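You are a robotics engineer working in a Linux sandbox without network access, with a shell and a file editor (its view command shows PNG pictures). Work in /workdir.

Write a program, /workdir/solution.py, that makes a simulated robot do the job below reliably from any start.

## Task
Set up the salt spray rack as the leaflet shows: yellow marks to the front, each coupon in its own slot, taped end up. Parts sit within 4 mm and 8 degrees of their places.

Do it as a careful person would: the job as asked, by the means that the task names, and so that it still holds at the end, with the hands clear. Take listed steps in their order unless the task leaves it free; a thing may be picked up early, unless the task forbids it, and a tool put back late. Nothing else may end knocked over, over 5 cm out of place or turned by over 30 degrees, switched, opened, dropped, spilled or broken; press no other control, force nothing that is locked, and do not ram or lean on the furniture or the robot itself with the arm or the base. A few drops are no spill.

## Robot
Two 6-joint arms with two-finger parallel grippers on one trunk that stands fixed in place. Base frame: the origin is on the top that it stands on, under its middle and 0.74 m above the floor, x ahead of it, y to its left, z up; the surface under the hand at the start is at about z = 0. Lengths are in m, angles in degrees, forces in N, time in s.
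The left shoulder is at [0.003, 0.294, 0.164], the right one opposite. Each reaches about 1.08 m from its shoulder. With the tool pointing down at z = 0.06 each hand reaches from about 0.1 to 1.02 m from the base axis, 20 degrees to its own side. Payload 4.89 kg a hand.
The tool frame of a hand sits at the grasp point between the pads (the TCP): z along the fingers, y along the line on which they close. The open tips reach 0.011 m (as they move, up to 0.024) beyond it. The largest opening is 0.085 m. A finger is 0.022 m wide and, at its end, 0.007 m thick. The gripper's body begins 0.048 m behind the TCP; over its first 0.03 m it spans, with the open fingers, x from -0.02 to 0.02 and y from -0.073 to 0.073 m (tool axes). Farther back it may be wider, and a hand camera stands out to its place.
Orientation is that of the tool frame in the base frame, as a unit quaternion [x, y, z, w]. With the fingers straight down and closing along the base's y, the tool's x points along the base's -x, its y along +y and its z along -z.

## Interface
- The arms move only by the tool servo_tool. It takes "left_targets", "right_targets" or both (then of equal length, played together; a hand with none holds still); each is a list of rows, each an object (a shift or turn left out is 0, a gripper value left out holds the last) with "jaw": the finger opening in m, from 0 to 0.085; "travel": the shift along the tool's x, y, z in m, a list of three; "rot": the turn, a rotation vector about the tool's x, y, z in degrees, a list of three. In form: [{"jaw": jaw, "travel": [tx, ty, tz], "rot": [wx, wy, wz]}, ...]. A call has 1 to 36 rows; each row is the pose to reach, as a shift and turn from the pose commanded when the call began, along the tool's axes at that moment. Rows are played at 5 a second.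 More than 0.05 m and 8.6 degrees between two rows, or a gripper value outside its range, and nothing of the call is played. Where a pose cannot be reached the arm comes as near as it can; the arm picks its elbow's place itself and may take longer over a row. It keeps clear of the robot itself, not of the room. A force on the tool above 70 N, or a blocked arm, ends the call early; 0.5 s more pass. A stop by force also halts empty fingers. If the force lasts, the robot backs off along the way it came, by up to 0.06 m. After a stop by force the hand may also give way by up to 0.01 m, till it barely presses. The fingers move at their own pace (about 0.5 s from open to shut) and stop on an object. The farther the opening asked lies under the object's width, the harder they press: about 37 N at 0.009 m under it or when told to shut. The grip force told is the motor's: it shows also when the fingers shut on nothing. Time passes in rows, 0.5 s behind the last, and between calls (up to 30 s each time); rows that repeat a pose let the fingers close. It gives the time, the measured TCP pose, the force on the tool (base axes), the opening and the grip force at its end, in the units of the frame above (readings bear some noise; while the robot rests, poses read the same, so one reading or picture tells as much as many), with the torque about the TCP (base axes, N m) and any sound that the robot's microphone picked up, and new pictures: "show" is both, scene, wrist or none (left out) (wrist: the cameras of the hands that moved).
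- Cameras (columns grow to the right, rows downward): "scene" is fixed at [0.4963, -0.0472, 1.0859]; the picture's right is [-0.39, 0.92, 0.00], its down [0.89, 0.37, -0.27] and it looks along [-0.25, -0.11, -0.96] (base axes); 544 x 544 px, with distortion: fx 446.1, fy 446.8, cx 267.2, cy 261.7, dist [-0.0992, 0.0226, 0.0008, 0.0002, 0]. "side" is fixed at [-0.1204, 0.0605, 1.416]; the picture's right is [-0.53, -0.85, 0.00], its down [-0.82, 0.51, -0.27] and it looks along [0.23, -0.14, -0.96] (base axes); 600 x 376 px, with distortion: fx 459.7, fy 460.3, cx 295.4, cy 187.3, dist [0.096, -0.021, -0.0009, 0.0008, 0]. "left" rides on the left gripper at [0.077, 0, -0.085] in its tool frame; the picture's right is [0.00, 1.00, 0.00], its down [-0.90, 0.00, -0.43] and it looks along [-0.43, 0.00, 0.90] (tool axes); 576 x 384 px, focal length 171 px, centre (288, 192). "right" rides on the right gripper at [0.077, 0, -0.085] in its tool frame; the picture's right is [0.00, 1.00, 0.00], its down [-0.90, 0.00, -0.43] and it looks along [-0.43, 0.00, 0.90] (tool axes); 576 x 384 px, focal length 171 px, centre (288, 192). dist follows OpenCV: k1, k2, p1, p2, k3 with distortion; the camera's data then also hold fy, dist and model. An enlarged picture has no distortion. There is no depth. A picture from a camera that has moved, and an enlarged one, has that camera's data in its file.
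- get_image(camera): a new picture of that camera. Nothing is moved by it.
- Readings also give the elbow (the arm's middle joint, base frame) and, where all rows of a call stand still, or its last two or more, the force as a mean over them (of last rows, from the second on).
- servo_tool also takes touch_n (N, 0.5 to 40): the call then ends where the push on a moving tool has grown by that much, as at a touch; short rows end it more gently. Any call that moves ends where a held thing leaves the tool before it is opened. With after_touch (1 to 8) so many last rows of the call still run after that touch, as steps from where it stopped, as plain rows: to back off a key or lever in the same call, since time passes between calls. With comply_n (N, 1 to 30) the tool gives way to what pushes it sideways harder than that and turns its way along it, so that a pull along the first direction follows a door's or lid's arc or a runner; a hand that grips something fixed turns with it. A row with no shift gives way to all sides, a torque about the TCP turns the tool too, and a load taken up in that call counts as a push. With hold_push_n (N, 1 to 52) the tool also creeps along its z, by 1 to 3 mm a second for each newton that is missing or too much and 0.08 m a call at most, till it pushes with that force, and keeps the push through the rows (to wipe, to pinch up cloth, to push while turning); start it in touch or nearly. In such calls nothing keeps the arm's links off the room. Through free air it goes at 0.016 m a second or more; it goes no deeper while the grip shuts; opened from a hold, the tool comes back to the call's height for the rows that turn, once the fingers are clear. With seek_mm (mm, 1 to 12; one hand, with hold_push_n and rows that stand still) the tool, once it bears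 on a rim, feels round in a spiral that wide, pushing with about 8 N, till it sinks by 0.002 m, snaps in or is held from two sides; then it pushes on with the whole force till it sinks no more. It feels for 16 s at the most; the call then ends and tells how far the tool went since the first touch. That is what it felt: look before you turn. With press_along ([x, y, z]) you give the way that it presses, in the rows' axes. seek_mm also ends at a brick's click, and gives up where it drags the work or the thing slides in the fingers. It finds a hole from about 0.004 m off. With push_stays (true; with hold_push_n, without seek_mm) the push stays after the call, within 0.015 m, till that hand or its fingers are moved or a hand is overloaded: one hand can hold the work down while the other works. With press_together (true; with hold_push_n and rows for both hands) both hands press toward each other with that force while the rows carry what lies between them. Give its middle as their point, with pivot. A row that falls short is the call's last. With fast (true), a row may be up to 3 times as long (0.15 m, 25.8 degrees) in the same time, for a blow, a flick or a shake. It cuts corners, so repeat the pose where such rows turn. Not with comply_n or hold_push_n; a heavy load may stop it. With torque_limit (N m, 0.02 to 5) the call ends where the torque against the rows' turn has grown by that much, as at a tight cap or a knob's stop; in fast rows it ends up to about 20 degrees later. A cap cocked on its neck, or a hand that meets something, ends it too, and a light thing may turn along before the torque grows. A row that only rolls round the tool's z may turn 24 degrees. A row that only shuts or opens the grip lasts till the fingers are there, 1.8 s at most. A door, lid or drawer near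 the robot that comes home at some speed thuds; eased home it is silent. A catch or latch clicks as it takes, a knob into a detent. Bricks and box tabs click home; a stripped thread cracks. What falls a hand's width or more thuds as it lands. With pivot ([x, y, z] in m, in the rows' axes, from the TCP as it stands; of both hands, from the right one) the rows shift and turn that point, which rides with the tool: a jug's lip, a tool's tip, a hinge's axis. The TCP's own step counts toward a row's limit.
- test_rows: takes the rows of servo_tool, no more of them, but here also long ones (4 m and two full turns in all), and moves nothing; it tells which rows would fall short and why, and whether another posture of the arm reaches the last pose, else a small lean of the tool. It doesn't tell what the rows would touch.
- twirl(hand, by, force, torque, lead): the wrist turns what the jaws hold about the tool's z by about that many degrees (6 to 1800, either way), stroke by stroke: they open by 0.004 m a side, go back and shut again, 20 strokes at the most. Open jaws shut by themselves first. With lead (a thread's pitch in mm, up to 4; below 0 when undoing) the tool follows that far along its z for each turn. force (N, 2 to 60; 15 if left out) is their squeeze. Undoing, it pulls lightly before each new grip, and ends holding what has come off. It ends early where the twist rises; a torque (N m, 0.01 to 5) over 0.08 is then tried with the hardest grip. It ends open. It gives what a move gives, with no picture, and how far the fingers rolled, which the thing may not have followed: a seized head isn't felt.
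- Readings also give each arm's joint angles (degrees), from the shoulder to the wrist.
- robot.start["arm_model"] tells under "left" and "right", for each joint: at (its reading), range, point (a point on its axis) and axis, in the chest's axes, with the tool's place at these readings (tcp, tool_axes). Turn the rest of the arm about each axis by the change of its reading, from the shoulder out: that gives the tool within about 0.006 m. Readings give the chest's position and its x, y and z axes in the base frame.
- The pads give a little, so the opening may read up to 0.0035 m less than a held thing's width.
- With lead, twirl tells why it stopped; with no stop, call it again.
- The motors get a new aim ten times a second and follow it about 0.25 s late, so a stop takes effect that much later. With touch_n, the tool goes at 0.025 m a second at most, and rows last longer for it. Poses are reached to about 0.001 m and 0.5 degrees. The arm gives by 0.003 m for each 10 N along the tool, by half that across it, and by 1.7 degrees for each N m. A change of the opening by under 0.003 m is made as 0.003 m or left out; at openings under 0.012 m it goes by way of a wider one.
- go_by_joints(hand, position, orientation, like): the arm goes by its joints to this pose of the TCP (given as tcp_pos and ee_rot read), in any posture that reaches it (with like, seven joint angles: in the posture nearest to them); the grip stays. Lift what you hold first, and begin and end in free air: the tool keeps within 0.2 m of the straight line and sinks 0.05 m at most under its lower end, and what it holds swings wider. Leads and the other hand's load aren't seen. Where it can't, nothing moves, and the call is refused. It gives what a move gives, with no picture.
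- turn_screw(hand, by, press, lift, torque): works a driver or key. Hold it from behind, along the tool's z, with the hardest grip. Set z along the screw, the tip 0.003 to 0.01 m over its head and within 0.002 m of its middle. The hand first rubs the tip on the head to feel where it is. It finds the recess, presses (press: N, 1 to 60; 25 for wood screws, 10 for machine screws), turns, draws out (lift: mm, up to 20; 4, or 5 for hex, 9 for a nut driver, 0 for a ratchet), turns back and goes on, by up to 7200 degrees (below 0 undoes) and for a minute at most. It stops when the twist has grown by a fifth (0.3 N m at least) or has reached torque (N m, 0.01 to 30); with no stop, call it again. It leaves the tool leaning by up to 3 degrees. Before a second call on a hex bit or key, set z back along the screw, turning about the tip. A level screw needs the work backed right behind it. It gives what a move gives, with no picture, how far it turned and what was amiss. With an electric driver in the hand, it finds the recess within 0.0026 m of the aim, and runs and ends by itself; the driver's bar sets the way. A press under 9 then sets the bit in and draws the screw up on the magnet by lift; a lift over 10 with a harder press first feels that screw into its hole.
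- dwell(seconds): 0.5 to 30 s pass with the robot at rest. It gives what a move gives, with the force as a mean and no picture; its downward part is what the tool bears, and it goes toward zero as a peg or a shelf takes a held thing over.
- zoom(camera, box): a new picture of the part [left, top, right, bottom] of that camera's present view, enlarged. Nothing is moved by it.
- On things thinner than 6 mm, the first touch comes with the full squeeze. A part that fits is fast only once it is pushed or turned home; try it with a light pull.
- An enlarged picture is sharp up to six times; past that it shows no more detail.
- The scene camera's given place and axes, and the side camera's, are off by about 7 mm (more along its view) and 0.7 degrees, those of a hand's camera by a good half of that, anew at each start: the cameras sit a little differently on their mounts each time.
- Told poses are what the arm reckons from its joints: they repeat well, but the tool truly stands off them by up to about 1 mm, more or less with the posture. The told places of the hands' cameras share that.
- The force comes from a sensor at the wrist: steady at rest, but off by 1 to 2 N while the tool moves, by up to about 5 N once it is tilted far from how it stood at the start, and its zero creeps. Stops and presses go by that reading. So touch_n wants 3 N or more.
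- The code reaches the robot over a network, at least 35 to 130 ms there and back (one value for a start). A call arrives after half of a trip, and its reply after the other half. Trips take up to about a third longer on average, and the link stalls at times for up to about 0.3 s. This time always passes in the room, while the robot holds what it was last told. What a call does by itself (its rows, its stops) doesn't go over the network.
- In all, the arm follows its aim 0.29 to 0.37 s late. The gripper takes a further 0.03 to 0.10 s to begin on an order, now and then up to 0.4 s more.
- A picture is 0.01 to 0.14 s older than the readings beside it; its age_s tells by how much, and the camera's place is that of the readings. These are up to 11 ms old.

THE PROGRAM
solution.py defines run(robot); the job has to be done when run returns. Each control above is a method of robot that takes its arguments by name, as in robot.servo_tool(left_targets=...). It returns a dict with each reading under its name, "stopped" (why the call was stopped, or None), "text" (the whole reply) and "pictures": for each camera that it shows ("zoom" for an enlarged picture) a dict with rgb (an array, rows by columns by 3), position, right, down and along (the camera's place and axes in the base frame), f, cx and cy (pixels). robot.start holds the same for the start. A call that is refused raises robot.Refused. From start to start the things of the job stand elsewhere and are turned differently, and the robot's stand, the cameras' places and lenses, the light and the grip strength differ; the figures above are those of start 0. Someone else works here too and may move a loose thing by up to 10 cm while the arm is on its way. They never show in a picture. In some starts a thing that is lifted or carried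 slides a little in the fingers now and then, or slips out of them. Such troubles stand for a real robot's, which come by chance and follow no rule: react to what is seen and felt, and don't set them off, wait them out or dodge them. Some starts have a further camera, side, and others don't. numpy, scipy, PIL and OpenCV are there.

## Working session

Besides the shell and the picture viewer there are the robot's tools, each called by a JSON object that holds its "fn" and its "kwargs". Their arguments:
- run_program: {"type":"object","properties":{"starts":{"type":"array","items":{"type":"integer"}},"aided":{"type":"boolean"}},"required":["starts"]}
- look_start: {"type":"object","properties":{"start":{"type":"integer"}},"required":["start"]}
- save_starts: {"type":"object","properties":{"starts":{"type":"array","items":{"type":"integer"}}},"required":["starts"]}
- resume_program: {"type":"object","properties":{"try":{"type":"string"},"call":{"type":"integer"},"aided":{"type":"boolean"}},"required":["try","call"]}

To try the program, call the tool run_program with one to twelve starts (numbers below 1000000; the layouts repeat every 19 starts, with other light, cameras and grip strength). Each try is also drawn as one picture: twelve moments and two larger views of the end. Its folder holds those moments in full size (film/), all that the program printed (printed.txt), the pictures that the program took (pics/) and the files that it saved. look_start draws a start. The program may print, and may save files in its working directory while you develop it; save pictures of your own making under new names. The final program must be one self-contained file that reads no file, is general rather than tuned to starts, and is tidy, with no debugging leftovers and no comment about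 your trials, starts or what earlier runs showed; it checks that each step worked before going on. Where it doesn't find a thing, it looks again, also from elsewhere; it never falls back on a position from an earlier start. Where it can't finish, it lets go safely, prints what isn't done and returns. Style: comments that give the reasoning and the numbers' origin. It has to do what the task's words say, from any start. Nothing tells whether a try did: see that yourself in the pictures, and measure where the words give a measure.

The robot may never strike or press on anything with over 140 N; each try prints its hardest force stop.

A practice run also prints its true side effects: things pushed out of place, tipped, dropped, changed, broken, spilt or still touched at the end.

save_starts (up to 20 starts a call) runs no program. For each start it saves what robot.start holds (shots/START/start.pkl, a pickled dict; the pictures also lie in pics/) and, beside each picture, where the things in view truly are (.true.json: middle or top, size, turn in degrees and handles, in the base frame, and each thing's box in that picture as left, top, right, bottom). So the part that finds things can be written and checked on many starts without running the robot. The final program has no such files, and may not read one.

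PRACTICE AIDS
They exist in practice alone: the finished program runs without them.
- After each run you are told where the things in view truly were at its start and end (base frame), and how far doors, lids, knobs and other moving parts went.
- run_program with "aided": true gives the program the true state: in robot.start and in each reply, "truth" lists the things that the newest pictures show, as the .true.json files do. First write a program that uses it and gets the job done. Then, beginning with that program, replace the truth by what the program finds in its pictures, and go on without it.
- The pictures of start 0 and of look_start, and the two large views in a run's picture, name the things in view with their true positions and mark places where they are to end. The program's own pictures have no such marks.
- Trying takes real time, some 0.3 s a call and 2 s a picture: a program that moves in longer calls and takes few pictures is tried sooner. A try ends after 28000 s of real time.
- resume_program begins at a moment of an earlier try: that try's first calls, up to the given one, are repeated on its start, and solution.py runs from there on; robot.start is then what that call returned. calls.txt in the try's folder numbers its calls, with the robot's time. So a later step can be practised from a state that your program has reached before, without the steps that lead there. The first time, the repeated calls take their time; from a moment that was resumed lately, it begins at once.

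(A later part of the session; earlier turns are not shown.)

{"fn": "run_program", "kwargs": {"starts": [9001,8011,8012,8013,8014,8015,8016,8017], "aided": true}}

```text
start 9001: the program ran to its end; ended at 997 s after 540 calls; force stops 0; side effects: none; picture: runs/034_start9001/film.png
truly, at the start (base frame, m): salt rack base middle [0.152, 0.186, 0.017], turned 4.0 degrees; brass test coupon middle [0.281, 0.452, 0.042], turned -84.0 degrees; black test coupon middle [0.205, 0.526, 0.042], turned -84.0 degrees; red test coupon middle [0.29, 0.37, 0.042], turned -84.0 degrees; green test coupon middle [0.222, 0.363, 0.042], turned -84.0 degrees; nickel test coupon middle [0.273, 0.533, 0.042], turned -84.0 degrees; purple test coupon middle [0.213, 0.445, 0.042], turned -84.0 degrees; slotted comb middle [0.149, -0.162, 0.013], turned -86.0 degrees; fog collector middle [0.233, -0.008, 0.038], turned -62.0 degrees; fog funnel middle [0.313, -0.255, 0.036], turned -74.0 degrees; slotted comb middle [0.379, -0.069, 0.013], turned 45.0 degrees; fog collector middle [0.418, -0.235, 0.038], turned -55.0 degrees; fog funnel middle [0.306, -0.402, 0.036], turned 114.0 degrees; leaflet middle [0.562, 0.089, 0.133], turned -91.0 degrees; coupon stand middle [0.247, 0.448, 0.01], turned -84.0 degrees
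truly, at the end (base frame, m): salt rack base middle [0.152, 0.186, 0.017], turned 4.0 degrees; brass test coupon middle [0.109, 0.164, 0.058], turned 3.0 degrees; black test coupon middle [0.108, 0.194, 0.058], turned 3.0 degrees; red test coupon middle [0.105, 0.224, 0.058], turned -177.0 degrees; green test coupon middle [0.197, 0.169, 0.058], turned -176.0 degrees; nickel test coupon middle [0.196, 0.199, 0.058], turned 4.0 degrees; purple test coupon middle [0.193, 0.229, 0.058], turned -176.0 degrees; slotted comb middle [0.108, 0.184, 0.031], turned 3.0 degrees; fog collector middle [0.276, 0.195, 0.056], turned -58.0 degrees; fog funnel middle [0.277, 0.195, 0.103], turned -30.0 degrees; slotted comb middle [0.196, 0.189, 0.031], turned 4.0 degrees; fog collector middle [0.027, 0.178, 0.056], turned -125.0 degrees; fog funnel middle [0.027, 0.179, 0.103], turned -21.0 degrees
Trouble: the fingers met something on their way to the comb.
Trouble: the funnel has slipped out.
The rack is set up.

start 8011: the program ran to its end; ended at 828 s after 460 calls; force stops 0; side effects: none; picture: runs/034_start8011/film.png
truly, at the start (base frame, m): salt rack base middle [0.254, 0.025, 0.017], turned -89.0 degrees; brass test coupon middle [0.349, 0.354, 0.042], turned -77.0 degrees; black test coupon middle [0.264, 0.419, 0.042], turned -77.0 degrees; red test coupon middle [0.367, 0.274, 0.042], turned -77.0 degrees; green test coupon middle [0.301, 0.259, 0.042], turned -77.0 degrees; nickel test coupon middle [0.331, 0.434, 0.042], turned -77.0 degrees; purple test coupon middle [0.283, 0.339, 0.042], turned -77.0 degrees; slotted comb middle [0.253, -0.208, 0.013], turned 172.0 degrees; fog collector middle [0.137, -0.292, 0.038], turned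 -56.0 degrees; fog funnel middle [0.44, 0.051, 0.036], turned -42.0 degrees; slotted comb middle [0.43, -0.083, 0.013], turned -22.0 degrees; fog collector middle [0.27, -0.422, 0.038], turned -171.0 degrees; fog funnel middle [0.437, -0.383, 0.036], turned 124.0 degrees; leaflet middle [0.628, -0.001, 0.133], turned -89.0 degrees; funnel rest middle [0.41, -0.26, 0.017], turned -90.0 degrees
truly, at the end (base frame, m): salt rack base middle [0.254, 0.025, 0.017], turned -89.0 degrees; brass test coupon middle [0.234, 0.069, 0.058], turned -89.0 degrees; black test coupon middle [0.264, 0.069, 0.058], turned -89.0 degrees; red test coupon middle [0.294, 0.069, 0.058], turned -89.0 degrees; green test coupon middle [0.236, -0.02, 0.058], turned -89.0 degrees; nickel test coupon middle [0.266, -0.019, 0.058], turned -89.0 degrees; purple test coupon middle [0.296, -0.019, 0.058], turned -89.0 degrees; slotted comb middle [0.253, 0.069, 0.031], turned -89.0 degrees; fog collector middle [0.252, 0.15, 0.056], turned 111.0 degrees; fog funnel middle [0.258, -0.1, 0.103], turned -57.0 degrees; slotted comb middle [0.255, -0.019, 0.031], turned -89.0 degrees; fog collector middle [0.257, -0.1, 0.056], turned -170.0 degrees; fog funnel middle [0.252, 0.149, 0.103], turned -146.0 degrees
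The rack is set up.

start 8012: the program ran to its end; ended at 837 s after 466 calls; force stops 0; side effects: none; picture: runs/034_start8012/film.png
truly, at the start (base frame, m): salt rack base middle [0.193, 0.06, 0.017], turned -88.0 degrees; brass test coupon middle [0.359, 0.449, 0.042], turned -111.0 degrees; black test coupon middle [0.325, 0.55, 0.042], turned -111.0 degrees; red test coupon middle [0.329, 0.373, 0.042], turned -111.0 degrees; green test coupon middle [0.266, 0.397, 0.042], turned -111.0 degrees; nickel test coupon middle [0.388, 0.526, 0.042], turned -111.0 degrees; purple test coupon middle [0.295, 0.474, 0.042], turned -111.0 degrees; slotted comb middle [0.361, 0.247, 0.013], turned -40.0 degrees; fog collector middle [0.204, -0.33, 0.038], turned -42.0 degrees; fog funnel middle [0.34, -0.01, 0.036], turned -175.0 degrees; slotted comb middle [0.135, -0.187, 0.013], turned -2.0 degrees; fog collector middle [0.303, -0.178, 0.038], turned 106.0 degrees; fog funnel middle [0.489, -0.184, 0.036], turned -78.0 degrees; leaflet middle [0.585, 0.195, 0.133], turned -101.0 degrees; funnel rest middle [0.41, -0.16, 0.017], turned -90.0 degrees; coupon stand middle [0.327, 0.461, 0.01], turned -111.0 degrees
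truly, at the end (base frame, m): salt rack base middle [0.193, 0.06, 0.017], turned -88.0 degrees; brass test coupon middle [0.172, 0.104, 0.058], turned -88.0 degrees; black test coupon middle [0.202, 0.105, 0.058], turned 92.0 degrees; red test coupon middle [0.232, 0.106, 0.058], turned -88.0 degrees; green test coupon middle [0.176, 0.016, 0.058], turned -88.0 degrees; nickel test coupon middle [0.206, 0.017, 0.058], turned 92.0 degrees; purple test coupon middle [0.236, 0.018, 0.058], turned -88.0 degrees; slotted comb middle [0.191, 0.104, 0.031], turned -88.0 degrees; fog collector middle [0.189, 0.186, 0.056], turned -11.0 degrees; fog funnel middle [0.198, -0.064, 0.103], turned 171.0 degrees; slotted comb middle [0.195, 0.017, 0.031], turned -88.0 degrees; fog collector middle [0.197, -0.064, 0.056], turned 108.0 degrees; fog funnel middle [0.189, 0.186, 0.103], turned -49.0 degrees; funnel rest middle [0.41, -0.16, 0.017], turned -90.0 degrees
The rack is set up.

start 8013: the program ran to its end; ended at 997 s after 526 calls; force stops 0; side effects: none; picture: runs/034_start8013/film.png
truly, at the start (base frame, m): salt rack base middle [0.152, 0.186, 0.017], turned 4.0 degrees; brass test coupon middle [0.281, 0.452, 0.042], turned -84.0 degrees; black test coupon middle [0.205, 0.526, 0.042], turned -84.0 degrees; red test coupon middle [0.29, 0.37, 0.042], turned -84.0 degrees; green test coupon middle [0.222, 0.363, 0.042], turned -84.0 degrees; nickel test coupon middle [0.273, 0.533, 0.042], turned -84.0 degrees; purple test coupon middle [0.213, 0.445, 0.042], turned -84.0 degrees; slotted comb middle [0.149, -0.162, 0.013], turned -86.0 degrees; fog collector middle [0.233, -0.008, 0.038], turned -62.0 degrees; fog funnel middle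 [0.313, -0.255, 0.036], turned -74.0 degrees; slotted comb middle [0.379, -0.069, 0.013], turned 45.0 degrees; fog collector middle [0.418, -0.235, 0.038], turned -55.0 degrees; fog funnel middle [0.306, -0.402, 0.036], turned 114.0 degrees; leaflet middle [0.562, 0.089, 0.133], turned -91.0 degrees; coupon stand middle [0.247, 0.448, 0.01], turned -84.0 degrees; funnel rest middle [0.267, -0.202, 0.017], turned -85.0 degrees
truly, at the end (base frame, m): salt rack base middle [0.152, 0.186, 0.017], turned 4.0 degrees; brass test coupon middle [0.11, 0.164, 0.058], turned 4.0 degrees; black test coupon middle [0.108, 0.194, 0.058], turned 4.0 degrees; red test coupon middle [0.106, 0.224, 0.058], turned -176.0 degrees; green test coupon middle [0.198, 0.169, 0.058], turned -176.0 degrees; nickel test coupon middle [0.195, 0.199, 0.058], turned 4.0 degrees; purple test coupon middle [0.193, 0.229, 0.058], turned -176.0 degrees; slotted comb middle [0.108, 0.184, 0.031], turned 4.0 degrees; fog collector middle [0.276, 0.194, 0.056], turned -59.0 degrees; fog funnel middle [0.276, 0.195, 0.103], turned 1.0 degrees; slotted comb middle [0.196, 0.189, 0.031], turned 4.0 degrees; fog collector middle [0.027, 0.177, 0.056], turned -96.0 degrees; fog funnel middle [0.027, 0.177, 0.103], turned 169.0 degrees
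Trouble: the black has slipped out.
The rack is set up.

start 8014: the program ran to its end; ended at 907 s after 476 calls; force stops 0; side effects: none; picture: runs/034_start8014/film.png
truly, at the start (base frame, m): salt rack base middle [0.133, 0.004, 0.017], turned -93.0 degrees; brass test coupon middle [0.336, 0.356, 0.042], turned -84.0 degrees; black test coupon middle [0.26, 0.431, 0.042], turned -84.0 degrees; red test coupon middle [0.344, 0.275, 0.042], turned -84.0 degrees; green test coupon middle [0.277, 0.268, 0.042], turned -84.0 degrees; nickel test coupon middle [0.328, 0.438, 0.042], turned -84.0 degrees; purple test coupon middle [0.268, 0.349, 0.042], turned -84.0 degrees; slotted comb middle [0.398, -0.046, 0.013], turned -69.0 degrees; fog collector middle [0.188, -0.485, 0.038], turned 33.0 degrees; fog funnel middle [0.304, -0.186, 0.036], turned 155.0 degrees; slotted comb middle [0.218, -0.332, 0.013], turned 110.0 degrees; fog collector middle [0.58, -0.268, 0.038], turned 95.0 degrees; fog funnel middle [0.448, -0.163, 0.036], turned 167.0 degrees; leaflet middle [0.612, -0.02, 0.133], turned -88.0 degrees; funnel rest middle [0.41, -0.31, 0.017], turned -90.0 degrees
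truly, at the end (base frame, m): salt rack base middle [0.133, 0.004, 0.017], turned -93.0 degrees; brass test coupon middle [0.116, 0.049, 0.058], turned -93.0 degrees; black test coupon middle [0.146, 0.048, 0.058], turned -93.0 degrees; red test coupon middle [0.176, 0.045, 0.058], turned -93.0 degrees; green test coupon middle [0.111, -0.039, 0.058], turned -94.0 degrees; nickel test coupon middle [0.141, -0.041, 0.058], turned -94.0 degrees; purple test coupon middle [0.171, -0.043, 0.058], turned -94.0 degrees; slotted comb middle [0.136, 0.048, 0.031], turned -93.0 degrees; fog collector middle [0.127, -0.122, 0.056], turned -15.0 degrees; fog funnel middle [0.126, -0.122, 0.103], turned -175.0 degrees; slotted comb middle [0.131, -0.04, 0.031], turned -94.0 degrees; fog collector middle [0.141, 0.128, 0.056], turned 149.0 degrees; fog funnel middle [0.141, 0.128, 0.103], turned -133.0 degrees
The rack is set up.

start 8015: the program ran to its end; ended at 955 s after 512 calls; force stops 0; side effects: none; picture: runs/034_start8015/film.png
truly, at the start (base frame, m): salt rack base middle [0.365, -0.048, 0.017], turned -86.0 degrees; brass test coupon middle [0.203, 0.221, 0.042], turned -69.0 degrees; black test coupon middle [0.111, 0.273, 0.042], turned -69.0 degrees; red test coupon middle [0.232, 0.144, 0.042], turned -69.0 degrees; green test coupon middle [0.169, 0.12, 0.042], turned -69.0 degrees; nickel test coupon middle [0.175, 0.297, 0.042], turned -69.0 degrees; purple test coupon middle [0.14, 0.197, 0.042], turned -69.0 degrees; slotted comb middle [0.288, -0.344, 0.013], turned -166.0 degrees; fog collector middle [0.485, -0.331, 0.038], turned -124.0 degrees; fog funnel middle [0.403, -0.565, 0.036], turned 163.0 degrees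; slotted comb middle [0.078, -0.117, 0.013], turned -142.0 degrees; fog collector middle [0.184, -0.416, 0.038], turned 0.0 degrees; fog funnel middle [0.507, -0.45, 0.036], turned -8.0 degrees; leaflet middle [0.591, -0.049, 0.133], turned -83.0 degrees; funnel rest middle [0.41, -0.36, 0.017], turned -90.0 degrees
truly, at the end (base frame, m): salt rack base middle [0.365, -0.048, 0.017], turned -86.0 degrees; brass test coupon middle [0.342, -0.006, 0.058], turned -86.0 degrees; black test coupon middle [0.372, -0.003, 0.058], turned 94.0 degrees; red test coupon middle [0.402, -0.002, 0.058], turned -86.0 degrees; green test coupon middle [0.349, -0.094, 0.058], turned -86.0 degrees; nickel test coupon middle [0.379, -0.092, 0.058], turned 94.0 degrees; purple test coupon middle [0.409, -0.09, 0.058], turned -86.0 degrees; slotted comb middle [0.361, -0.005, 0.031], turned -86.0 degrees; fog collector middle [0.374, -0.173, 0.056], turned -104.0 degrees; fog funnel middle [0.374, -0.173, 0.103], turned -136.0 degrees; slotted comb middle [0.368, -0.093, 0.031], turned -86.0 degrees; fog collector middle [0.356, 0.076, 0.056], turned -85.0 degrees; fog funnel middle [0.356, 0.076, 0.103], turned -173.0 degrees
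The rack is set up.

start 8016: the program ran to its end; ended at 1072 s after 564 calls; force stops 0; side effects: none; picture: runs/034_start8016/film.png
truly, at the start (base frame, m): salt rack base middle [0.171, 0.245, 0.017], turned 5.0 degrees; brass test coupon middle [0.426, 0.477, 0.042], turned -114.0 degrees; black test coupon middle [0.398, 0.579, 0.042], turned -114.0 degrees; red test coupon middle [0.393, 0.402, 0.042], turned -114.0 degrees; green test coupon middle [0.331, 0.429, 0.042], turned -114.0 degrees; nickel test coupon middle [0.46, 0.551, 0.042], turned -114.0 degrees; purple test coupon middle [0.364, 0.504, 0.042], turned -114.0 degrees; slotted comb middle [0.287, -0.24, 0.013], turned -101.0 degrees; fog collector middle [0.259, -0.01, 0.038], turned -143.0 degrees; fog funnel middle [0.137, 0.074, 0.036], turned -53.0 degrees; slotted comb middle [0.019, -0.116, 0.013], turned 135.0 degrees; fog collector middle [0.272, -0.114, 0.038], turned 41.0 degrees; fog funnel middle [0.315, 0.074, 0.036], turned 10.0 degrees; leaflet middle [0.6, 0.037, 0.133], turned -88.0 degrees; coupon stand middle [0.395, 0.49, 0.01], turned -114.0 degrees; funnel rest middle [0.41, -0.16, 0.017], turned -90.0 degrees
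truly, at the end (base frame, m): salt rack base middle [0.171, 0.245, 0.017], turned 5.0 degrees; brass test coupon middle [0.13, 0.221, 0.058], turned 5.0 degrees; black test coupon middle [0.127, 0.251, 0.058], turned 5.0 degrees; red test coupon middle [0.124, 0.281, 0.058], turned -175.0 degrees; green test coupon middle [0.218, 0.229, 0.058], turned -175.0 degrees; nickel test coupon middle [0.214, 0.259, 0.058], turned -175.0 degrees; purple test coupon middle [0.212, 0.289, 0.058], turned -175.0 degrees; slotted comb middle [0.215, 0.249, 0.031], turned 5.0 degrees; fog collector middle [0.047, 0.234, 0.056], turned -124.0 degrees; fog funnel middle [0.047, 0.234, 0.103], turned -37.0 degrees; slotted comb middle [0.128, 0.241, 0.031], turned 5.0 degrees; fog collector middle [0.296, 0.257, 0.056], turned -179.0 degrees; fog funnel middle [0.295, 0.257, 0.103], turned 24.0 degrees
The rack is set up.

start 8017: the program ran to its end; ended at 862 s after 471 calls; force stops 0; side effects: none; picture: runs/034_start8017/film.png
truly, at the start (base frame, m): salt rack base middle [0.311, 0.083, 0.017], turned -91.0 degrees; brass test coupon middle [0.333, 0.449, 0.042], turned -65.0 degrees; black test coupon middle [0.236, 0.495, 0.042], turned -65.0 degrees; red test coupon middle [0.368, 0.375, 0.042], turned -65.0 degrees; green test coupon middle [0.306, 0.346, 0.042], turned -65.0 degrees; nickel test coupon middle [0.298, 0.524, 0.042], turned -65.0 degrees; purple test coupon middle [0.271, 0.421, 0.042], turned -65.0 degrees; slotted comb middle [0.131, 0.065, 0.013], turned 59.0 degrees; fog collector middle [0.256, -0.357, 0.038], turned 111.0 degrees; fog funnel middle [0.548, -0.259, 0.036], turned 30.0 degrees; slotted comb middle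 [0.174, -0.147, 0.013], turned -125.0 degrees; fog collector middle [0.324, -0.317, 0.038], turned 65.0 degrees; fog funnel middle [0.47, -0.083, 0.036], turned 173.0 degrees; leaflet middle [0.58, 0.202, 0.133], turned -104.0 degrees; funnel rest middle [0.41, -0.21, 0.017], turned -90.0 degrees; coupon stand middle [0.302, 0.435, 0.01], turned -65.0 degrees
truly, at the end (base frame, m): salt rack base middle [0.311, 0.083, 0.017], turned -91.0 degrees; brass test coupon middle [0.292, 0.127, 0.058], turned -91.0 degrees; black test coupon middle [0.322, 0.127, 0.058], turned 89.0 degrees; red test coupon middle [0.352, 0.126, 0.058], turned -91.0 degrees; green test coupon middle [0.291, 0.041, 0.058], turned -91.0 degrees; nickel test coupon middle [0.321, 0.039, 0.058], turned -91.0 degrees; purple test coupon middle [0.351, 0.039, 0.058], turned -91.0 degrees; slotted comb middle [0.312, 0.127, 0.031], turned -91.0 degrees; fog collector middle [0.313, 0.209, 0.056], turned 139.0 degrees; fog funnel middle [0.314, 0.209, 0.103], turned 77.0 degrees; slotted comb middle [0.311, 0.04, 0.031], turned -91.0 degrees; fog collector middle [0.309, -0.042, 0.056], turned 109.0 degrees; fog funnel middle [0.309, -0.042, 0.103], turned 173.0 degrees; funnel rest middle [0.41, -0.21, 0.017], turned -90.0 degrees
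The rack is set up.
```

```bash
cd /workdir && ls && cat mk.sh && ./mk.sh && cmp solution.py final_a.py && echo same && wc -l solution.py
```

```text
E12r.pkl
aid1.py
an.sh
cal1.py
cal2.py
cal3.py
cal4.py
cal5.py
cal6.py
cal7.py
chk.py
chk2.py
chk3.py
chk4.py
col1.py
dbg1.py
dbg2.py
dbg3.py
dbg4.py
dev.py
devtail.py
drop.py
drops.pkl
ds.py
e1.py
e1fit.pkl
e2.py
e3.py
e4.py
e4b.py
e5.py
e6.py
ed.py
exp_common.py
f2.py
f3.py
f4.py
fake.py
fake2.py
fd.py
feas.py
final_a.py
fitdims.py
fs.py
gd.py
gs.py
gs2.py
hb.pkl
hb.py
hb2.py
hb3.py
hb4.py
lay.py
lc.pkl
lc.py
lf.py
lf2.py
lf3.py
lf4.py
lg.sh
looks_tmp.py
mk.sh
mont.py
nr.py
nr2.py
o1.txt
o2.txt
o3.txt
o_ds1.txt
o_fs0.txt
o_fs1.txt
paints.pkl
pf.py
pf2.py
pics
pv.py
rb.pkl
rb.py
rb2.py
rb3.py
rp.py
runs
see.py
see2.py
shots
solution.py
src
src_old
src_v2
src_v3
src_v4
src_v5
src_v6
src_v7
src_v8
src_v9
start0
sv.py
t1.py
t10.py
t11.py
t12.py
t13.py
t14.py
t15.py
t16.py
t2.py
t20.py
t21.py
t22.py
t23.pkl
t23.py
t24.py
t25.py
t26.py
t27.py
t28.py
t29.py
t3.py
t4.py
t5.py
t6.py
t7.py
t8.py
t9.pkl
t9.py
tab.py
tables.pkl
tb.py
v
vd.py
wb.py
why.py
why2.py
#!/bin/bash
# mk.sh [extra files]: builds solution.py
cd /workdir && cat src/*.py "$@" > solution.py && python3 -c "import ast;ast.parse(open('solution.py').read())" && wc -l solution.py
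2461 solution.py
same
2461 solution.py
```

{"fn": "run_program", "kwargs": {"starts": [9025,9027,9028,9030,9031,9032,9034,9035,9036,9045,9059,9079]}}

```text
start 9025: the program ran to its end; ended at 959 s after 510 calls; force stops 0; side effects: none; picture: runs/035_start9025/film.png
truly, at the start (base frame, m): salt rack base middle [0.234, -0.136, 0.017], turned -88.0 degrees; brass test coupon middle [0.189, 0.184, 0.042], turned -54.0 degrees; black test coupon middle [0.086, 0.21, 0.042], turned -54.0 degrees; red test coupon middle [0.237, 0.118, 0.042], turned -54.0 degrees; green test coupon middle [0.182, 0.078, 0.042], turned -54.0 degrees; nickel test coupon middle [0.141, 0.25, 0.042], turned -54.0 degrees; purple test coupon middle [0.134, 0.144, 0.042], turned -54.0 degrees; slotted comb middle [0.259, -0.638, 0.013], turned -72.0 degrees; fog collector middle [0.502, -0.52, 0.038], turned -63.0 degrees; fog funnel middle [0.383, -0.166, 0.036], turned 0.0 degrees; slotted comb middle [0.001, -0.135, 0.013], turned -27.0 degrees; fog collector middle [0.239, -0.415, 0.038], turned 141.0 degrees; fog funnel middle [0.114, -0.297, 0.036], turned -5.0 degrees; leaflet middle [0.567, -0.088, 0.133], turned -90.0 degrees; funnel rest middle [0.36, -0.41, 0.017], turned -90.0 degrees
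truly, at the end (base frame, m): salt rack base middle [0.234, -0.136, 0.017], turned -88.0 degrees; brass test coupon middle [0.213, -0.092, 0.058], turned -88.0 degrees; black test coupon middle [0.243, -0.092, 0.058], turned -88.0 degrees; red test coupon middle [0.273, -0.091, 0.058], turned -88.0 degrees; green test coupon middle [0.217, -0.181, 0.058], turned -88.0 degrees; nickel test coupon middle [0.247, -0.179, 0.058], turned -88.0 degrees; purple test coupon middle [0.277, -0.179, 0.058], turned 92.0 degrees; slotted comb middle [0.236, -0.18, 0.031], turned -88.0 degrees; fog collector middle [0.23, -0.011, 0.056], turned 7.0 degrees; fog funnel middle [0.239, -0.261, 0.103], turned -15.0 degrees; slotted comb middle [0.233, -0.092, 0.031], turned -88.0 degrees; fog collector middle [0.24, -0.261, 0.056], turned 143.0 degrees; fog funnel middle [0.231, -0.011, 0.103], turned 130.0 degrees
Trouble: the purple has slipped out.
The rack is set up.

start 9027: the program ran to its end; ended at 858 s after 501 calls; force stops 0; side effects: none; picture: runs/035_start9027/film.png
truly, at the start (base frame, m): salt rack base middle [0.315, 0.004, 0.017], turned -101.0 degrees; brass test coupon middle [0.175, 0.208, 0.042], turned -90.0 degrees; black test coupon middle [0.107, 0.29, 0.042], turned -90.0 degrees; red test coupon middle [0.174, 0.126, 0.042], turned -90.0 degrees; green test coupon middle [0.106, 0.126, 0.042], turned -90.0 degrees; nickel test coupon middle [0.175, 0.29, 0.042], turned -90.0 degrees; purple test coupon middle [0.107, 0.208, 0.042], turned -90.0 degrees; slotted comb middle [0.108, -0.092, 0.013], turned -47.0 degrees; fog collector middle [0.315, -0.482, 0.038], turned -43.0 degrees; fog funnel middle [0.252, -0.285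, 0.036], turned 166.0 degrees; slotted comb middle [0.13, -0.279, 0.013], turned -141.0 degrees; fog collector middle [0.523, -0.262, 0.038], turned 70.0 degrees; fog funnel middle [0.456, -0.408, 0.036], turned 35.0 degrees; leaflet middle [0.549, 0.081, 0.133], turned -94.0 degrees; funnel rest middle [0.36, -0.31, 0.017], turned -90.0 degrees
truly, at the end (base frame, m): salt rack base middle [0.315, 0.004, 0.017], turned -101.0 degrees; brass test coupon middle [0.305, 0.052, 0.058], turned -101.0 degrees; black test coupon middle [0.334, 0.045, 0.058], turned 79.0 degrees; red test coupon middle [0.364, 0.039, 0.058], turned -101.0 degrees; green test coupon middle [0.287, -0.034, 0.058], turned -101.0 degrees; nickel test coupon middle [0.317, -0.039, 0.058], turned -101.0 degrees; purple test coupon middle [0.346, -0.045, 0.058], turned -101.0 degrees; slotted comb middle [0.307, -0.038, 0.031], turned -101.0 degrees; fog collector middle [0.339, 0.127, 0.056], turned 65.0 degrees; fog funnel middle [0.292, -0.118, 0.103], turned -179.0 degrees; slotted comb middle [0.324, 0.047, 0.031], turned -101.0 degrees; fog collector middle [0.291, -0.118, 0.056], turned 104.0 degrees; fog funnel middle [0.339, 0.128, 0.103], turned 95.0 degrees
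The rack is set up.

start 9028: the program ran to its end; ended at 816 s after 483 calls; force stops 0; side effects: none; picture: runs/035_start9028/film.png
truly, at the start (base frame, m): salt rack base middle [0.282, 0.061, 0.017], turned -86.0 degrees; brass test coupon middle [0.304, 0.382, 0.042], turned -93.0 degrees; black test coupon middle [0.241, 0.467, 0.042], turned -93.0 degrees; red test coupon middle [0.3, 0.3, 0.042], turned -93.0 degrees; green test coupon middle [0.232, 0.303, 0.042], turned -93.0 degrees; nickel test coupon middle [0.309, 0.463, 0.042], turned -93.0 degrees; purple test coupon middle [0.236, 0.385, 0.042], turned -93.0 degrees; slotted comb middle [0.422, -0.117, 0.013], turned -2.0 degrees; fog collector middle [0.247, -0.185, 0.038], turned -85.0 degrees; fog funnel middle [0.184, -0.26, 0.036], turned 3.0 degrees; slotted comb middle [0.4, -0.425, 0.013], turned 68.0 degrees; fog collector middle [0.298, -0.148, 0.038], turned 175.0 degrees; fog funnel middle [0.427, 0.094, 0.036], turned 2.0 degrees; leaflet middle [0.595, 0.068, 0.133], turned -90.0 degrees; funnel rest middle [0.41, -0.26, 0.017], turned -90.0 degrees; coupon stand middle [0.27, 0.383, 0.01], turned -93.0 degrees
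truly, at the end (base frame, m): salt rack base middle [0.282, 0.061, 0.017], turned -86.0 degrees; brass test coupon middle [0.259, 0.104, 0.058], turned -86.0 degrees; black test coupon middle [0.289, 0.106, 0.058], turned 94.0 degrees; red test coupon middle [0.319, 0.108, 0.058], turned -86.0 degrees; green test coupon middle [0.264, 0.016, 0.058], turned -86.0 degrees; nickel test coupon middle [0.294, 0.018, 0.058], turned -86.0 degrees; purple test coupon middle [0.324, 0.02, 0.058], turned -86.0 degrees; slotted comb middle [0.284, 0.017, 0.031], turned -86.0 degrees; fog collector middle [0.274, 0.186, 0.056], turned -37.0 degrees; fog funnel middle [0.29, -0.064, 0.103], turned 19.0 degrees; slotted comb middle [0.278, 0.105, 0.031], turned -86.0 degrees; fog collector middle [0.29, -0.064, 0.056], turned -166.0 degrees; fog funnel middle [0.274, 0.187, 0.103], turned 17.0 degrees
The rack is set up.

start 9030: the program ran to its end; ended at 843 s after 491 calls; force stops 0; side effects: none; picture: runs/035_start9030/film.png
truly, at the start (base frame, m): salt rack base middle [0.264, 0.008, 0.017], turned -90.0 degrees; brass test coupon middle [0.285, 0.329, 0.042], turned -106.0 degrees; black test coupon middle [0.242, 0.427, 0.042], turned -106.0 degrees; red test coupon middle [0.263, 0.25, 0.042], turned -106.0 degrees; green test coupon middle [0.197, 0.269, 0.042], turned -106.0 degrees; nickel test coupon middle [0.307, 0.408, 0.042], turned -106.0 degrees; purple test coupon middle [0.22, 0.348, 0.042], turned -106.0 degrees; slotted comb middle [0.135, -0.028, 0.013], turned -12.0 degrees; fog collector middle [0.414, -0.485, 0.038], turned -130.0 degrees; fog funnel middle [0.428, 0.084, 0.036], turned -141.0 degrees; slotted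 comb middle [0.298, -0.349, 0.013], turned -95.0 degrees; fog collector middle [0.208, -0.516, 0.038], turned 129.0 degrees; fog funnel middle [0.395, -0.057, 0.036], turned 33.0 degrees; leaflet middle [0.595, 0.074, 0.133], turned -89.0 degrees; funnel rest middle [0.41, -0.31, 0.017], turned -90.0 degrees; coupon stand middle [0.252, 0.339, 0.01], turned -106.0 degrees
truly, at the end (base frame, m): salt rack base middle [0.264, 0.008, 0.017], turned -90.0 degrees; brass test coupon middle [0.245, 0.052, 0.058], turned -90.0 degrees; black test coupon middle [0.275, 0.052, 0.058], turned 90.0 degrees; red test coupon middle [0.305, 0.052, 0.058], turned -90.0 degrees; green test coupon middle [0.244, -0.036, 0.058], turned -90.0 degrees; nickel test coupon middle [0.274, -0.036, 0.058], turned -90.0 degrees; purple test coupon middle [0.304, -0.036, 0.058], turned -90.0 degrees; slotted comb middle [0.264, 0.052, 0.031], turned -90.0 degrees; fog collector middle [0.263, -0.117, 0.056], turned -86.0 degrees; fog funnel middle [0.265, 0.133, 0.103], turned -126.0 degrees; slotted comb middle [0.264, -0.036, 0.031], turned -90.0 degrees; fog collector middle [0.265, 0.132, 0.056], turned 54.0 degrees; fog funnel middle [0.263, -0.117, 0.103], turned 18.0 degrees
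The rack is set up.

start 9031: the program ran to its end; ended at 1078 s after 589 calls; force stops 0; side effects: none; picture: runs/035_start9031/film.png
truly, at the start (base frame, m): salt rack base middle [0.229, 0.035, 0.017], turned -145.0 degrees; brass test coupon middle [0.332, 0.374, 0.042], turned -58.0 degrees; black test coupon middle [0.231, 0.407, 0.042], turned -58.0 degrees; red test coupon middle [0.376, 0.305, 0.042], turned -58.0 degrees; green test coupon middle [0.319, 0.268, 0.042], turned -58.0 degrees; nickel test coupon middle [0.289, 0.443, 0.042], turned -58.0 degrees; purple test coupon middle [0.275, 0.337, 0.042], turned -58.0 degrees; slotted comb middle [0.075, -0.211, 0.013], turned -40.0 degrees; fog collector middle [0.286, -0.457, 0.038], turned -88.0 degrees; fog funnel middle [0.202, -0.369, 0.036], turned 103.0 degrees; slotted comb middle [0.302, -0.335, 0.013], turned -164.0 degrees; fog collector middle [0.229, -0.227, 0.038], turned 139.0 degrees; fog funnel middle [0.602, -0.286, 0.036], turned 63.0 degrees; leaflet middle [0.591, 0.011, 0.133], turned -92.0 degrees; funnel rest middle [0.41, -0.26, 0.017], turned -90.0 degrees; coupon stand middle [0.304, 0.356, 0.01], turned -58.0 degrees
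truly, at the end (base frame, m): salt rack base middle [0.229, 0.035, 0.017], turned -145.0 degrees; brass test coupon middle [0.254, 0.075, 0.058], turned -145.0 degrees; black test coupon middle [0.271, 0.05, 0.058], turned -145.0 degrees; red test coupon middle [0.289, 0.026, 0.058], turned -145.0 degrees; green test coupon middle [0.182, 0.025, 0.058], turned -145.0 degrees; nickel test coupon middle [0.199, 0.0, 0.058], turned -145.0 degrees; purple test coupon middle [0.216, -0.025, 0.058], turned -145.0 degrees; slotted comb middle [0.266, 0.059, 0.031], turned -145.0 degrees; fog collector middle [0.333, 0.106, 0.056], turned 8.0 degrees; fog funnel middle [0.126, -0.037, 0.103], turned 159.0 degrees; slotted comb middle [0.193, 0.009, 0.031], turned -145.0 degrees; fog collector middle [0.126, -0.037, 0.056], turned 142.0 degrees; fog funnel middle [0.332, 0.106, 0.103], turned 100.0 degrees; funnel rest middle [0.41, -0.26, 0.017], turned -90.0 degrees; coupon stand middle [0.304, 0.356, 0.01], turned -58.0 degrees
Trouble: the left hand has no way to move the comb.
Trouble: the funnel has slipped out.
Trouble: the funnel has slipped out.
The rack is set up.

start 9032: the program ran to its end; ended at 831 s after 465 calls; force stops 0; side effects: none; picture: runs/035_start9032/film.png
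truly, at the start (base frame, m): salt rack base middle [0.277, -0.037, 0.017], turned -179.0 degrees; brass test coupon middle [0.345, 0.202, 0.042], turned -52.0 degrees; black test coupon middle [0.241, 0.225, 0.042], turned -52.0 degrees; red test coupon middle [0.395, 0.137, 0.042], turned -52.0 degrees; green test coupon middle [0.341, 0.095, 0.042], turned -52.0 degrees; nickel test coupon middle [0.295, 0.267, 0.042], turned -52.0 degrees; purple test coupon middle [0.291, 0.16, 0.042], turned -52.0 degrees; slotted comb middle [0.299, -0.197, 0.013], turned -120.0 degrees; fog collector middle [0.288, -0.446, 0.038], turned 49.0 degrees; fog funnel middle [0.304, -0.549, 0.036], turned 22.0 degrees; slotted comb middle [0.048, -0.169, 0.013], turned 177.0 degrees; fog collector middle [0.315, -0.32, 0.038], turned -87.0 degrees; fog funnel middle [0.22, -0.313, 0.036], turned 50.0 degrees; leaflet middle [0.597, -0.091, 0.133], turned -98.0 degrees; funnel rest middle [0.41, -0.36, 0.017], turned -90.0 degrees; coupon stand middle [0.318, 0.181, 0.01], turned -52.0 degrees
truly, at the end (base frame, m): salt rack base middle [0.277, -0.037, 0.017], turned -179.0 degrees; brass test coupon middle [0.322, -0.016, 0.058], turned -179.0 degrees; black test coupon middle [0.322, -0.046, 0.058], turned -179.0 degrees; red test coupon middle [0.322, -0.076, 0.058], turned -179.0 degrees; green test coupon middle [0.233, -0.018, 0.058], turned -179.0 degrees; nickel test coupon middle [0.234, -0.048, 0.058], turned -179.0 degrees; purple test coupon middle [0.235, -0.078, 0.058], turned 1.0 degrees; slotted comb middle [0.321, -0.035, 0.031], turned -179.0 degrees; fog collector middle [0.153, -0.039, 0.056], turned 29.0 degrees; fog funnel middle [0.153, -0.039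, 0.103], turned 142.0 degrees; slotted comb middle [0.234, -0.037, 0.031], turned -179.0 degrees; fog collector middle [0.403, -0.034, 0.056], turned -56.0 degrees; fog funnel middle [0.403, -0.034, 0.103], turned 65.0 degrees
The rack is set up.

start 9034: the program ran to its end; ended at 906 s after 500 calls; force stops 0; side effects: none; picture: runs/035_start9034/film.png
truly, at the start (base frame, m): salt rack base middle [0.163, 0.013, 0.017], turned 101.0 degrees; brass test coupon middle [0.249, 0.337, 0.042], turned -80.0 degrees; black test coupon middle [0.168, 0.406, 0.042], turned -80.0 degrees; red test coupon middle [0.263, 0.256, 0.042], turned -80.0 degrees; green test coupon middle [0.196, 0.244, 0.042], turned -80.0 degrees; nickel test coupon middle [0.235, 0.417, 0.042], turned -80.0 degrees; purple test coupon middle [0.182, 0.325, 0.042], turned -80.0 degrees; slotted comb middle [0.382, -0.021, 0.013], turned 7.0 degrees; fog collector middle [0.114, -0.306, 0.038], turned 139.0 degrees; fog funnel middle [0.499, -0.202, 0.036], turned -86.0 degrees; slotted comb middle [0.267, -0.384, 0.013], turned 56.0 degrees; fog collector middle [0.344, -0.142, 0.038], turned -38.0 degrees; fog funnel middle [0.356, -0.242, 0.036], turned 51.0 degrees; leaflet middle [0.6, 0.15, 0.133], turned -95.0 degrees; funnel rest middle [0.41, -0.26, 0.017], turned -90.0 degrees; coupon stand middle [0.216, 0.331, 0.01], turned -80.0 degrees
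truly, at the end (base frame, m): salt rack base middle [0.163, 0.013, 0.017], turned 101.0 degrees; brass test coupon middle [0.191, -0.027, 0.058], turned -79.0 degrees; black test coupon middle [0.162, -0.033, 0.058], turned -79.0 degrees; red test coupon middle [0.132, -0.038, 0.058], turned 101.0 degrees; green test coupon middle [0.175, 0.061, 0.058], turned -79.0 degrees; nickel test coupon middle [0.145, 0.056, 0.058], turned -79.0 degrees; purple test coupon middle [0.116, 0.049, 0.058], turned -79.0 degrees; slotted comb middle [0.172, -0.031, 0.031], turned 101.0 degrees; fog collector middle [0.14, 0.136, 0.056], turned 13.0 degrees; fog funnel middle [0.14, 0.136, 0.103], turned -26.0 degrees; slotted comb middle [0.155, 0.057, 0.031], turned 101.0 degrees; fog collector middle [0.187, -0.11, 0.056], turned -13.0 degrees; fog funnel middle [0.187, -0.109, 0.103], turned 96.0 degrees
Trouble: the fingers met something on their way to the comb.
The rack is set up.

start 9035: the program ran to its end; ended at 952 s after 504 calls; force stops 0; side effects: none; picture: runs/035_start9035/film.png
truly, at the start (base frame, m): salt rack base middle [0.266, 0.042, 0.017], turned -92.0 degrees; brass test coupon middle [0.394, 0.381, 0.042], turned -121.0 degrees; black test coupon middle [0.378, 0.486, 0.042], turned -121.0 degrees; red test coupon middle [0.351, 0.311, 0.042], turned -121.0 degrees; green test coupon middle [0.293, 0.346, 0.042], turned -121.0 degrees; nickel test coupon middle [0.436, 0.451, 0.042], turned -121.0 degrees; purple test coupon middle [0.335, 0.416, 0.042], turned -121.0 degrees; slotted comb middle [0.232, -0.183, 0.013], turned -109.0 degrees; fog collector middle [0.479, -0.247, 0.038], turned -167.0 degrees;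 fog funnel middle [0.408, -0.056, 0.036], turned 119.0 degrees; slotted comb middle [0.187, -0.338, 0.013], turned -109.0 degrees; fog collector middle [0.297, -0.27, 0.038], turned -142.0 degrees; fog funnel middle [0.399, -0.16, 0.036], turned -65.0 degrees; leaflet middle [0.596, 0.032, 0.133], turned -81.0 degrees; coupon stand middle [0.364, 0.399, 0.01], turned -121.0 degrees; funnel rest middle [0.411, -0.248, 0.017], turned -82.0 degrees
truly, at the end (base frame, m): salt rack base middle [0.266, 0.042, 0.017], turned -92.0 degrees; brass test coupon middle [0.248, 0.086, 0.058], turned 88.0 degrees; black test coupon middle [0.278, 0.086, 0.058], turned 88.0 degrees; red test coupon middle [0.308, 0.084, 0.058], turned -92.0 degrees; green test coupon middle [0.246, -0.002, 0.058], turned -92.0 degrees; nickel test coupon middle [0.276, -0.002, 0.058], turned -92.0 degrees; purple test coupon middle [0.306, -0.002, 0.058], turned -92.0 degrees; slotted comb middle [0.265, -0.002, 0.031], turned -92.0 degrees; fog collector middle [0.262, -0.082, 0.056], turned -139.0 degrees; fog funnel middle [0.262, -0.082, 0.103], turned 134.0 degrees; slotted comb middle [0.267, 0.086, 0.031], turned -92.0 degrees; fog collector middle [0.271, 0.167, 0.056], turned -99.0 degrees; fog funnel middle [0.27, 0.167, 0.103], turned -21.0 degrees
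Trouble: the comb is not between the fingers.
The rack is set up.

start 9036: the program ran to its end; ended at 802 s after 465 calls; force stops 0; side effects: none; picture: runs/035_start9036/film.png
truly, at the start (base frame, m): salt rack base middle [0.267, -0.067, 0.017], turned -91.0 degrees; brass test coupon middle [0.392, 0.273, 0.042], turned -75.0 degrees; black test coupon middle [0.304, 0.334, 0.042], turned -75.0 degrees; red test coupon middle [0.413, 0.194, 0.042], turned -75.0 degrees; green test coupon middle [0.348, 0.176, 0.042], turned -75.0 degrees; nickel test coupon middle [0.37, 0.352, 0.042], turned -75.0 degrees; purple test coupon middle [0.326, 0.255, 0.042], turned -75.0 degrees; slotted comb middle [0.067, -0.177, 0.013], turned 174.0 degrees; fog collector middle [0.425, -0.232, 0.038], turned 124.0 degrees; fog funnel middle [0.422, 0.016, 0.036], turned 100.0 degrees; slotted comb middle [0.329, -0.547, 0.013], turned 112.0 degrees; fog collector middle [0.208, -0.442, 0.038], turned 92.0 degrees; fog funnel middle [0.554, -0.33, 0.036], turned 170.0 degrees; leaflet middle [0.591, -0.01, 0.133], turned -93.0 degrees; funnel rest middle [0.41, -0.36, 0.017], turned -90.0 degrees; coupon stand middle [0.359, 0.264, 0.01], turned -75.0 degrees
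truly, at the end (base frame, m): salt rack base middle [0.267, -0.067, 0.017], turned -91.0 degrees; brass test coupon middle [0.248, -0.023, 0.058], turned -90.0 degrees; black test coupon middle [0.278, -0.023, 0.058], turned -90.0 degrees; red test coupon middle [0.308, -0.024, 0.058], turned -90.0 degrees; green test coupon middle [0.247, -0.111, 0.058], turned -91.0 degrees; nickel test coupon middle [0.277, -0.111, 0.058], turned -91.0 degrees; purple test coupon middle [0.307, -0.111, 0.058], turned -91.0 degrees; slotted comb middle [0.266, -0.111, 0.031], turned -91.0 degrees; fog collector middle [0.266, -0.191, 0.056], turned 138.0 degrees; fog funnel middle [0.269, 0.058, 0.103], turned 100.0 degrees; slotted comb middle [0.267, -0.023, 0.031], turned -90.0 degrees; fog collector middle [0.269, 0.058, 0.056], turned 47.0 degrees; fog funnel middle [0.266, -0.191, 0.103], turned -160.0 degrees; funnel rest middle [0.41, -0.36, 0.017], turned -90.0 degrees; coupon stand middle [0.359, 0.264, 0.01], turned -75.0 degrees
The rack is set up.

start 9045: the program ran to its end; ended at 816 s after 470 calls; force stops 0; side effects: none; picture: runs/035_start9045/film.png
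truly, at the start (base frame, m): salt rack base middle [0.21, 0.181, 0.017], turned 165.0 degrees; brass test coupon middle [0.36, 0.491, 0.042], turned -92.0 degrees; black test coupon middle [0.295, 0.576, 0.042], turned -92.0 degrees; red test coupon middle [0.356, 0.409, 0.042], turned -92.0 degrees; green test coupon middle [0.288, 0.412, 0.042], turned -92.0 degrees; nickel test coupon middle [0.363, 0.573, 0.042], turned -92.0 degrees; purple test coupon middle [0.292, 0.494, 0.042], turned -92.0 degrees; slotted comb middle [0.448, -0.018, 0.013], turned -99.0 degrees; fog collector middle [0.594, -0.08, 0.038], turned 175.0 degrees; fog funnel middle [0.287, 0.005, 0.036], turned 89.0 degrees; slotted comb middle [0.164, -0.036, 0.013], turned 50.0 degrees; fog collector middle [0.127, -0.172, 0.038], turned 166.0 degrees; fog funnel middle [0.195, -0.283, 0.036], turned 76.0 degrees; leaflet middle [0.566, 0.255, 0.133], turned -95.0 degrees; funnel rest middle [0.41, -0.16, 0.017], turned -90.0 degrees; coupon stand middle [0.326, 0.492, 0.01], turned -92.0 degrees
truly, at the end (base frame, m): salt rack base middle [0.21, 0.181, 0.017], turned 165.0 degrees; brass test coupon middle [0.257, 0.189, 0.058], turned 166.0 degrees; black test coupon middle [0.25, 0.16, 0.058], turned 166.0 degrees; red test coupon middle [0.242, 0.131, 0.058], turned 166.0 degrees; green test coupon middle [0.172, 0.212, 0.058], turned -14.0 degrees; nickel test coupon middle [0.165, 0.183, 0.058], turned 166.0 degrees; purple test coupon middle [0.158, 0.153, 0.058], turned 166.0 degrees; slotted comb middle [0.252, 0.171, 0.031], turned 166.0 degrees; fog collector middle [0.331, 0.149, 0.056], turned -155.0 degrees; fog funnel middle [0.331, 0.149, 0.103], turned 104.0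 degrees; slotted comb middle [0.167, 0.193, 0.031], turned 166.0 degrees; fog collector middle [0.089, 0.213, 0.056], turned 166.0 degrees; fog funnel middle [0.089, 0.213, 0.103], turned 106.0 degrees
The rack is set up.

start 9059: the program ran to its end; ended at 921 s after 501 calls; force stops 0; side effects: none; picture: runs/035_start9059/film.png
truly, at the start (base frame, m): salt rack base middle [0.133, 0.004, 0.017], turned -93.0 degrees; brass test coupon middle [0.336, 0.356, 0.042], turned -84.0 degrees; black test coupon middle [0.26, 0.431, 0.042], turned -84.0 degrees; red test coupon middle [0.344, 0.275, 0.042], turned -84.0 degrees; green test coupon middle [0.277, 0.268, 0.042], turned -84.0 degrees; nickel test coupon middle [0.328, 0.438, 0.042], turned -84.0 degrees; purple test coupon middle [0.268, 0.349, 0.042], turned -84.0 degrees; slotted comb middle [0.398, -0.046, 0.013], turned -69.0 degrees; fog collector middle [0.188, -0.485, 0.038], turned 33.0 degrees; fog funnel middle [0.304, -0.186, 0.036], turned 155.0 degrees; slotted comb middle [0.218, -0.332, 0.013], turned 110.0 degrees; fog collector middle [0.58, -0.268, 0.038], turned 95.0 degrees; fog funnel middle [0.448, -0.163, 0.036], turned 167.0 degrees; leaflet middle [0.612, -0.02, 0.133], turned -88.0 degrees; funnel rest middle [0.41, -0.31, 0.017], turned -90.0 degrees; coupon stand middle [0.302, 0.353, 0.01], turned -84.0 degrees
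truly, at the end (base frame, m): salt rack base middle [0.133, 0.004, 0.017], turned -93.0 degrees; brass test coupon middle [0.116, 0.048, 0.058], turned -93.0 degrees; black test coupon middle [0.146, 0.046, 0.058], turned -93.0 degrees; red test coupon middle [0.176, 0.045, 0.058], turned -93.0 degrees; green test coupon middle [0.111, -0.039, 0.058], turned -93.0 degrees; nickel test coupon middle [0.141, -0.041, 0.058], turned -93.0 degrees; purple test coupon middle [0.171, -0.042, 0.058], turned -93.0 degrees; slotted comb middle [0.136, 0.047, 0.031], turned -93.0 degrees; fog collector middle [0.126, -0.122, 0.056], turned -15.0 degrees; fog funnel middle [0.126, -0.121, 0.103], turned -175.0 degrees; slotted comb middle [0.131, -0.04, 0.031], turned -93.0 degrees; fog collector middle [0.14, 0.128, 0.056], turned 166.0 degrees; fog funnel middle [0.14, 0.129, 0.103], turned -133.0 degrees
Trouble: the comb is not between the fingers.
The rack is set up.

start 9079: the program ran to its end; ended at 998 s after 565 calls; force stops 0; side effects: none; picture: runs/035_start9079/film.png
truly, at the start (base frame, m): salt rack base middle [0.365, -0.048, 0.017], turned -86.0 degrees; brass test coupon middle [0.204, 0.221, 0.042], turned -69.0 degrees; black test coupon middle [0.111, 0.273, 0.042], turned -69.0 degrees; red test coupon middle [0.232, 0.144, 0.042], turned -69.0 degrees; green test coupon middle [0.169, 0.12, 0.042], turned -69.0 degrees; nickel test coupon middle [0.175, 0.297, 0.042], turned -69.0 degrees; purple test coupon middle [0.14, 0.197, 0.042], turned -69.0 degrees; slotted comb middle [0.288, -0.344, 0.013], turned -166.0 degrees; fog collector middle [0.485, -0.331, 0.038], turned -124.0 degrees; fog funnel middle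 [0.403, -0.565, 0.036], turned 163.0 degrees; slotted comb middle [0.078, -0.117, 0.013], turned -142.0 degrees; fog collector middle [0.184, -0.416, 0.038], turned 0.0 degrees; fog funnel middle [0.507, -0.45, 0.036], turned -8.0 degrees; leaflet middle [0.591, -0.049, 0.133], turned -83.0 degrees; funnel rest middle [0.41, -0.36, 0.017], turned -90.0 degrees
truly, at the end (base frame, m): salt rack base middle [0.365, -0.048, 0.017], turned -86.0 degrees; brass test coupon middle [0.343, -0.007, 0.058], turned -86.0 degrees; black test coupon middle [0.373, -0.004, 0.058], turned -86.0 degrees; red test coupon middle [0.402, -0.001, 0.058], turned -86.0 degrees; green test coupon middle [0.349, -0.093, 0.058], turned -86.0 degrees; nickel test coupon middle [0.379, -0.091, 0.058], turned 94.0 degrees; purple test coupon middle [0.409, -0.089, 0.058], turned -86.0 degrees; slotted comb middle [0.362, -0.005, 0.031], turned -86.0 degrees; fog collector middle [0.375, -0.173, 0.056], turned -104.0 degrees; fog funnel middle [0.355, 0.076, 0.103], turned -106.0 degrees; slotted comb middle [0.369, -0.092, 0.031], turned -86.0 degrees; fog collector middle [0.355, 0.076, 0.056], turned 81.0 degrees; fog funnel middle [0.375, -0.173, 0.103], turned 36.0 degrees
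Trouble: the black has slipped out.
Trouble: the collector has slipped out.
Trouble: the collector has slipped out.
The rack is set up.
```

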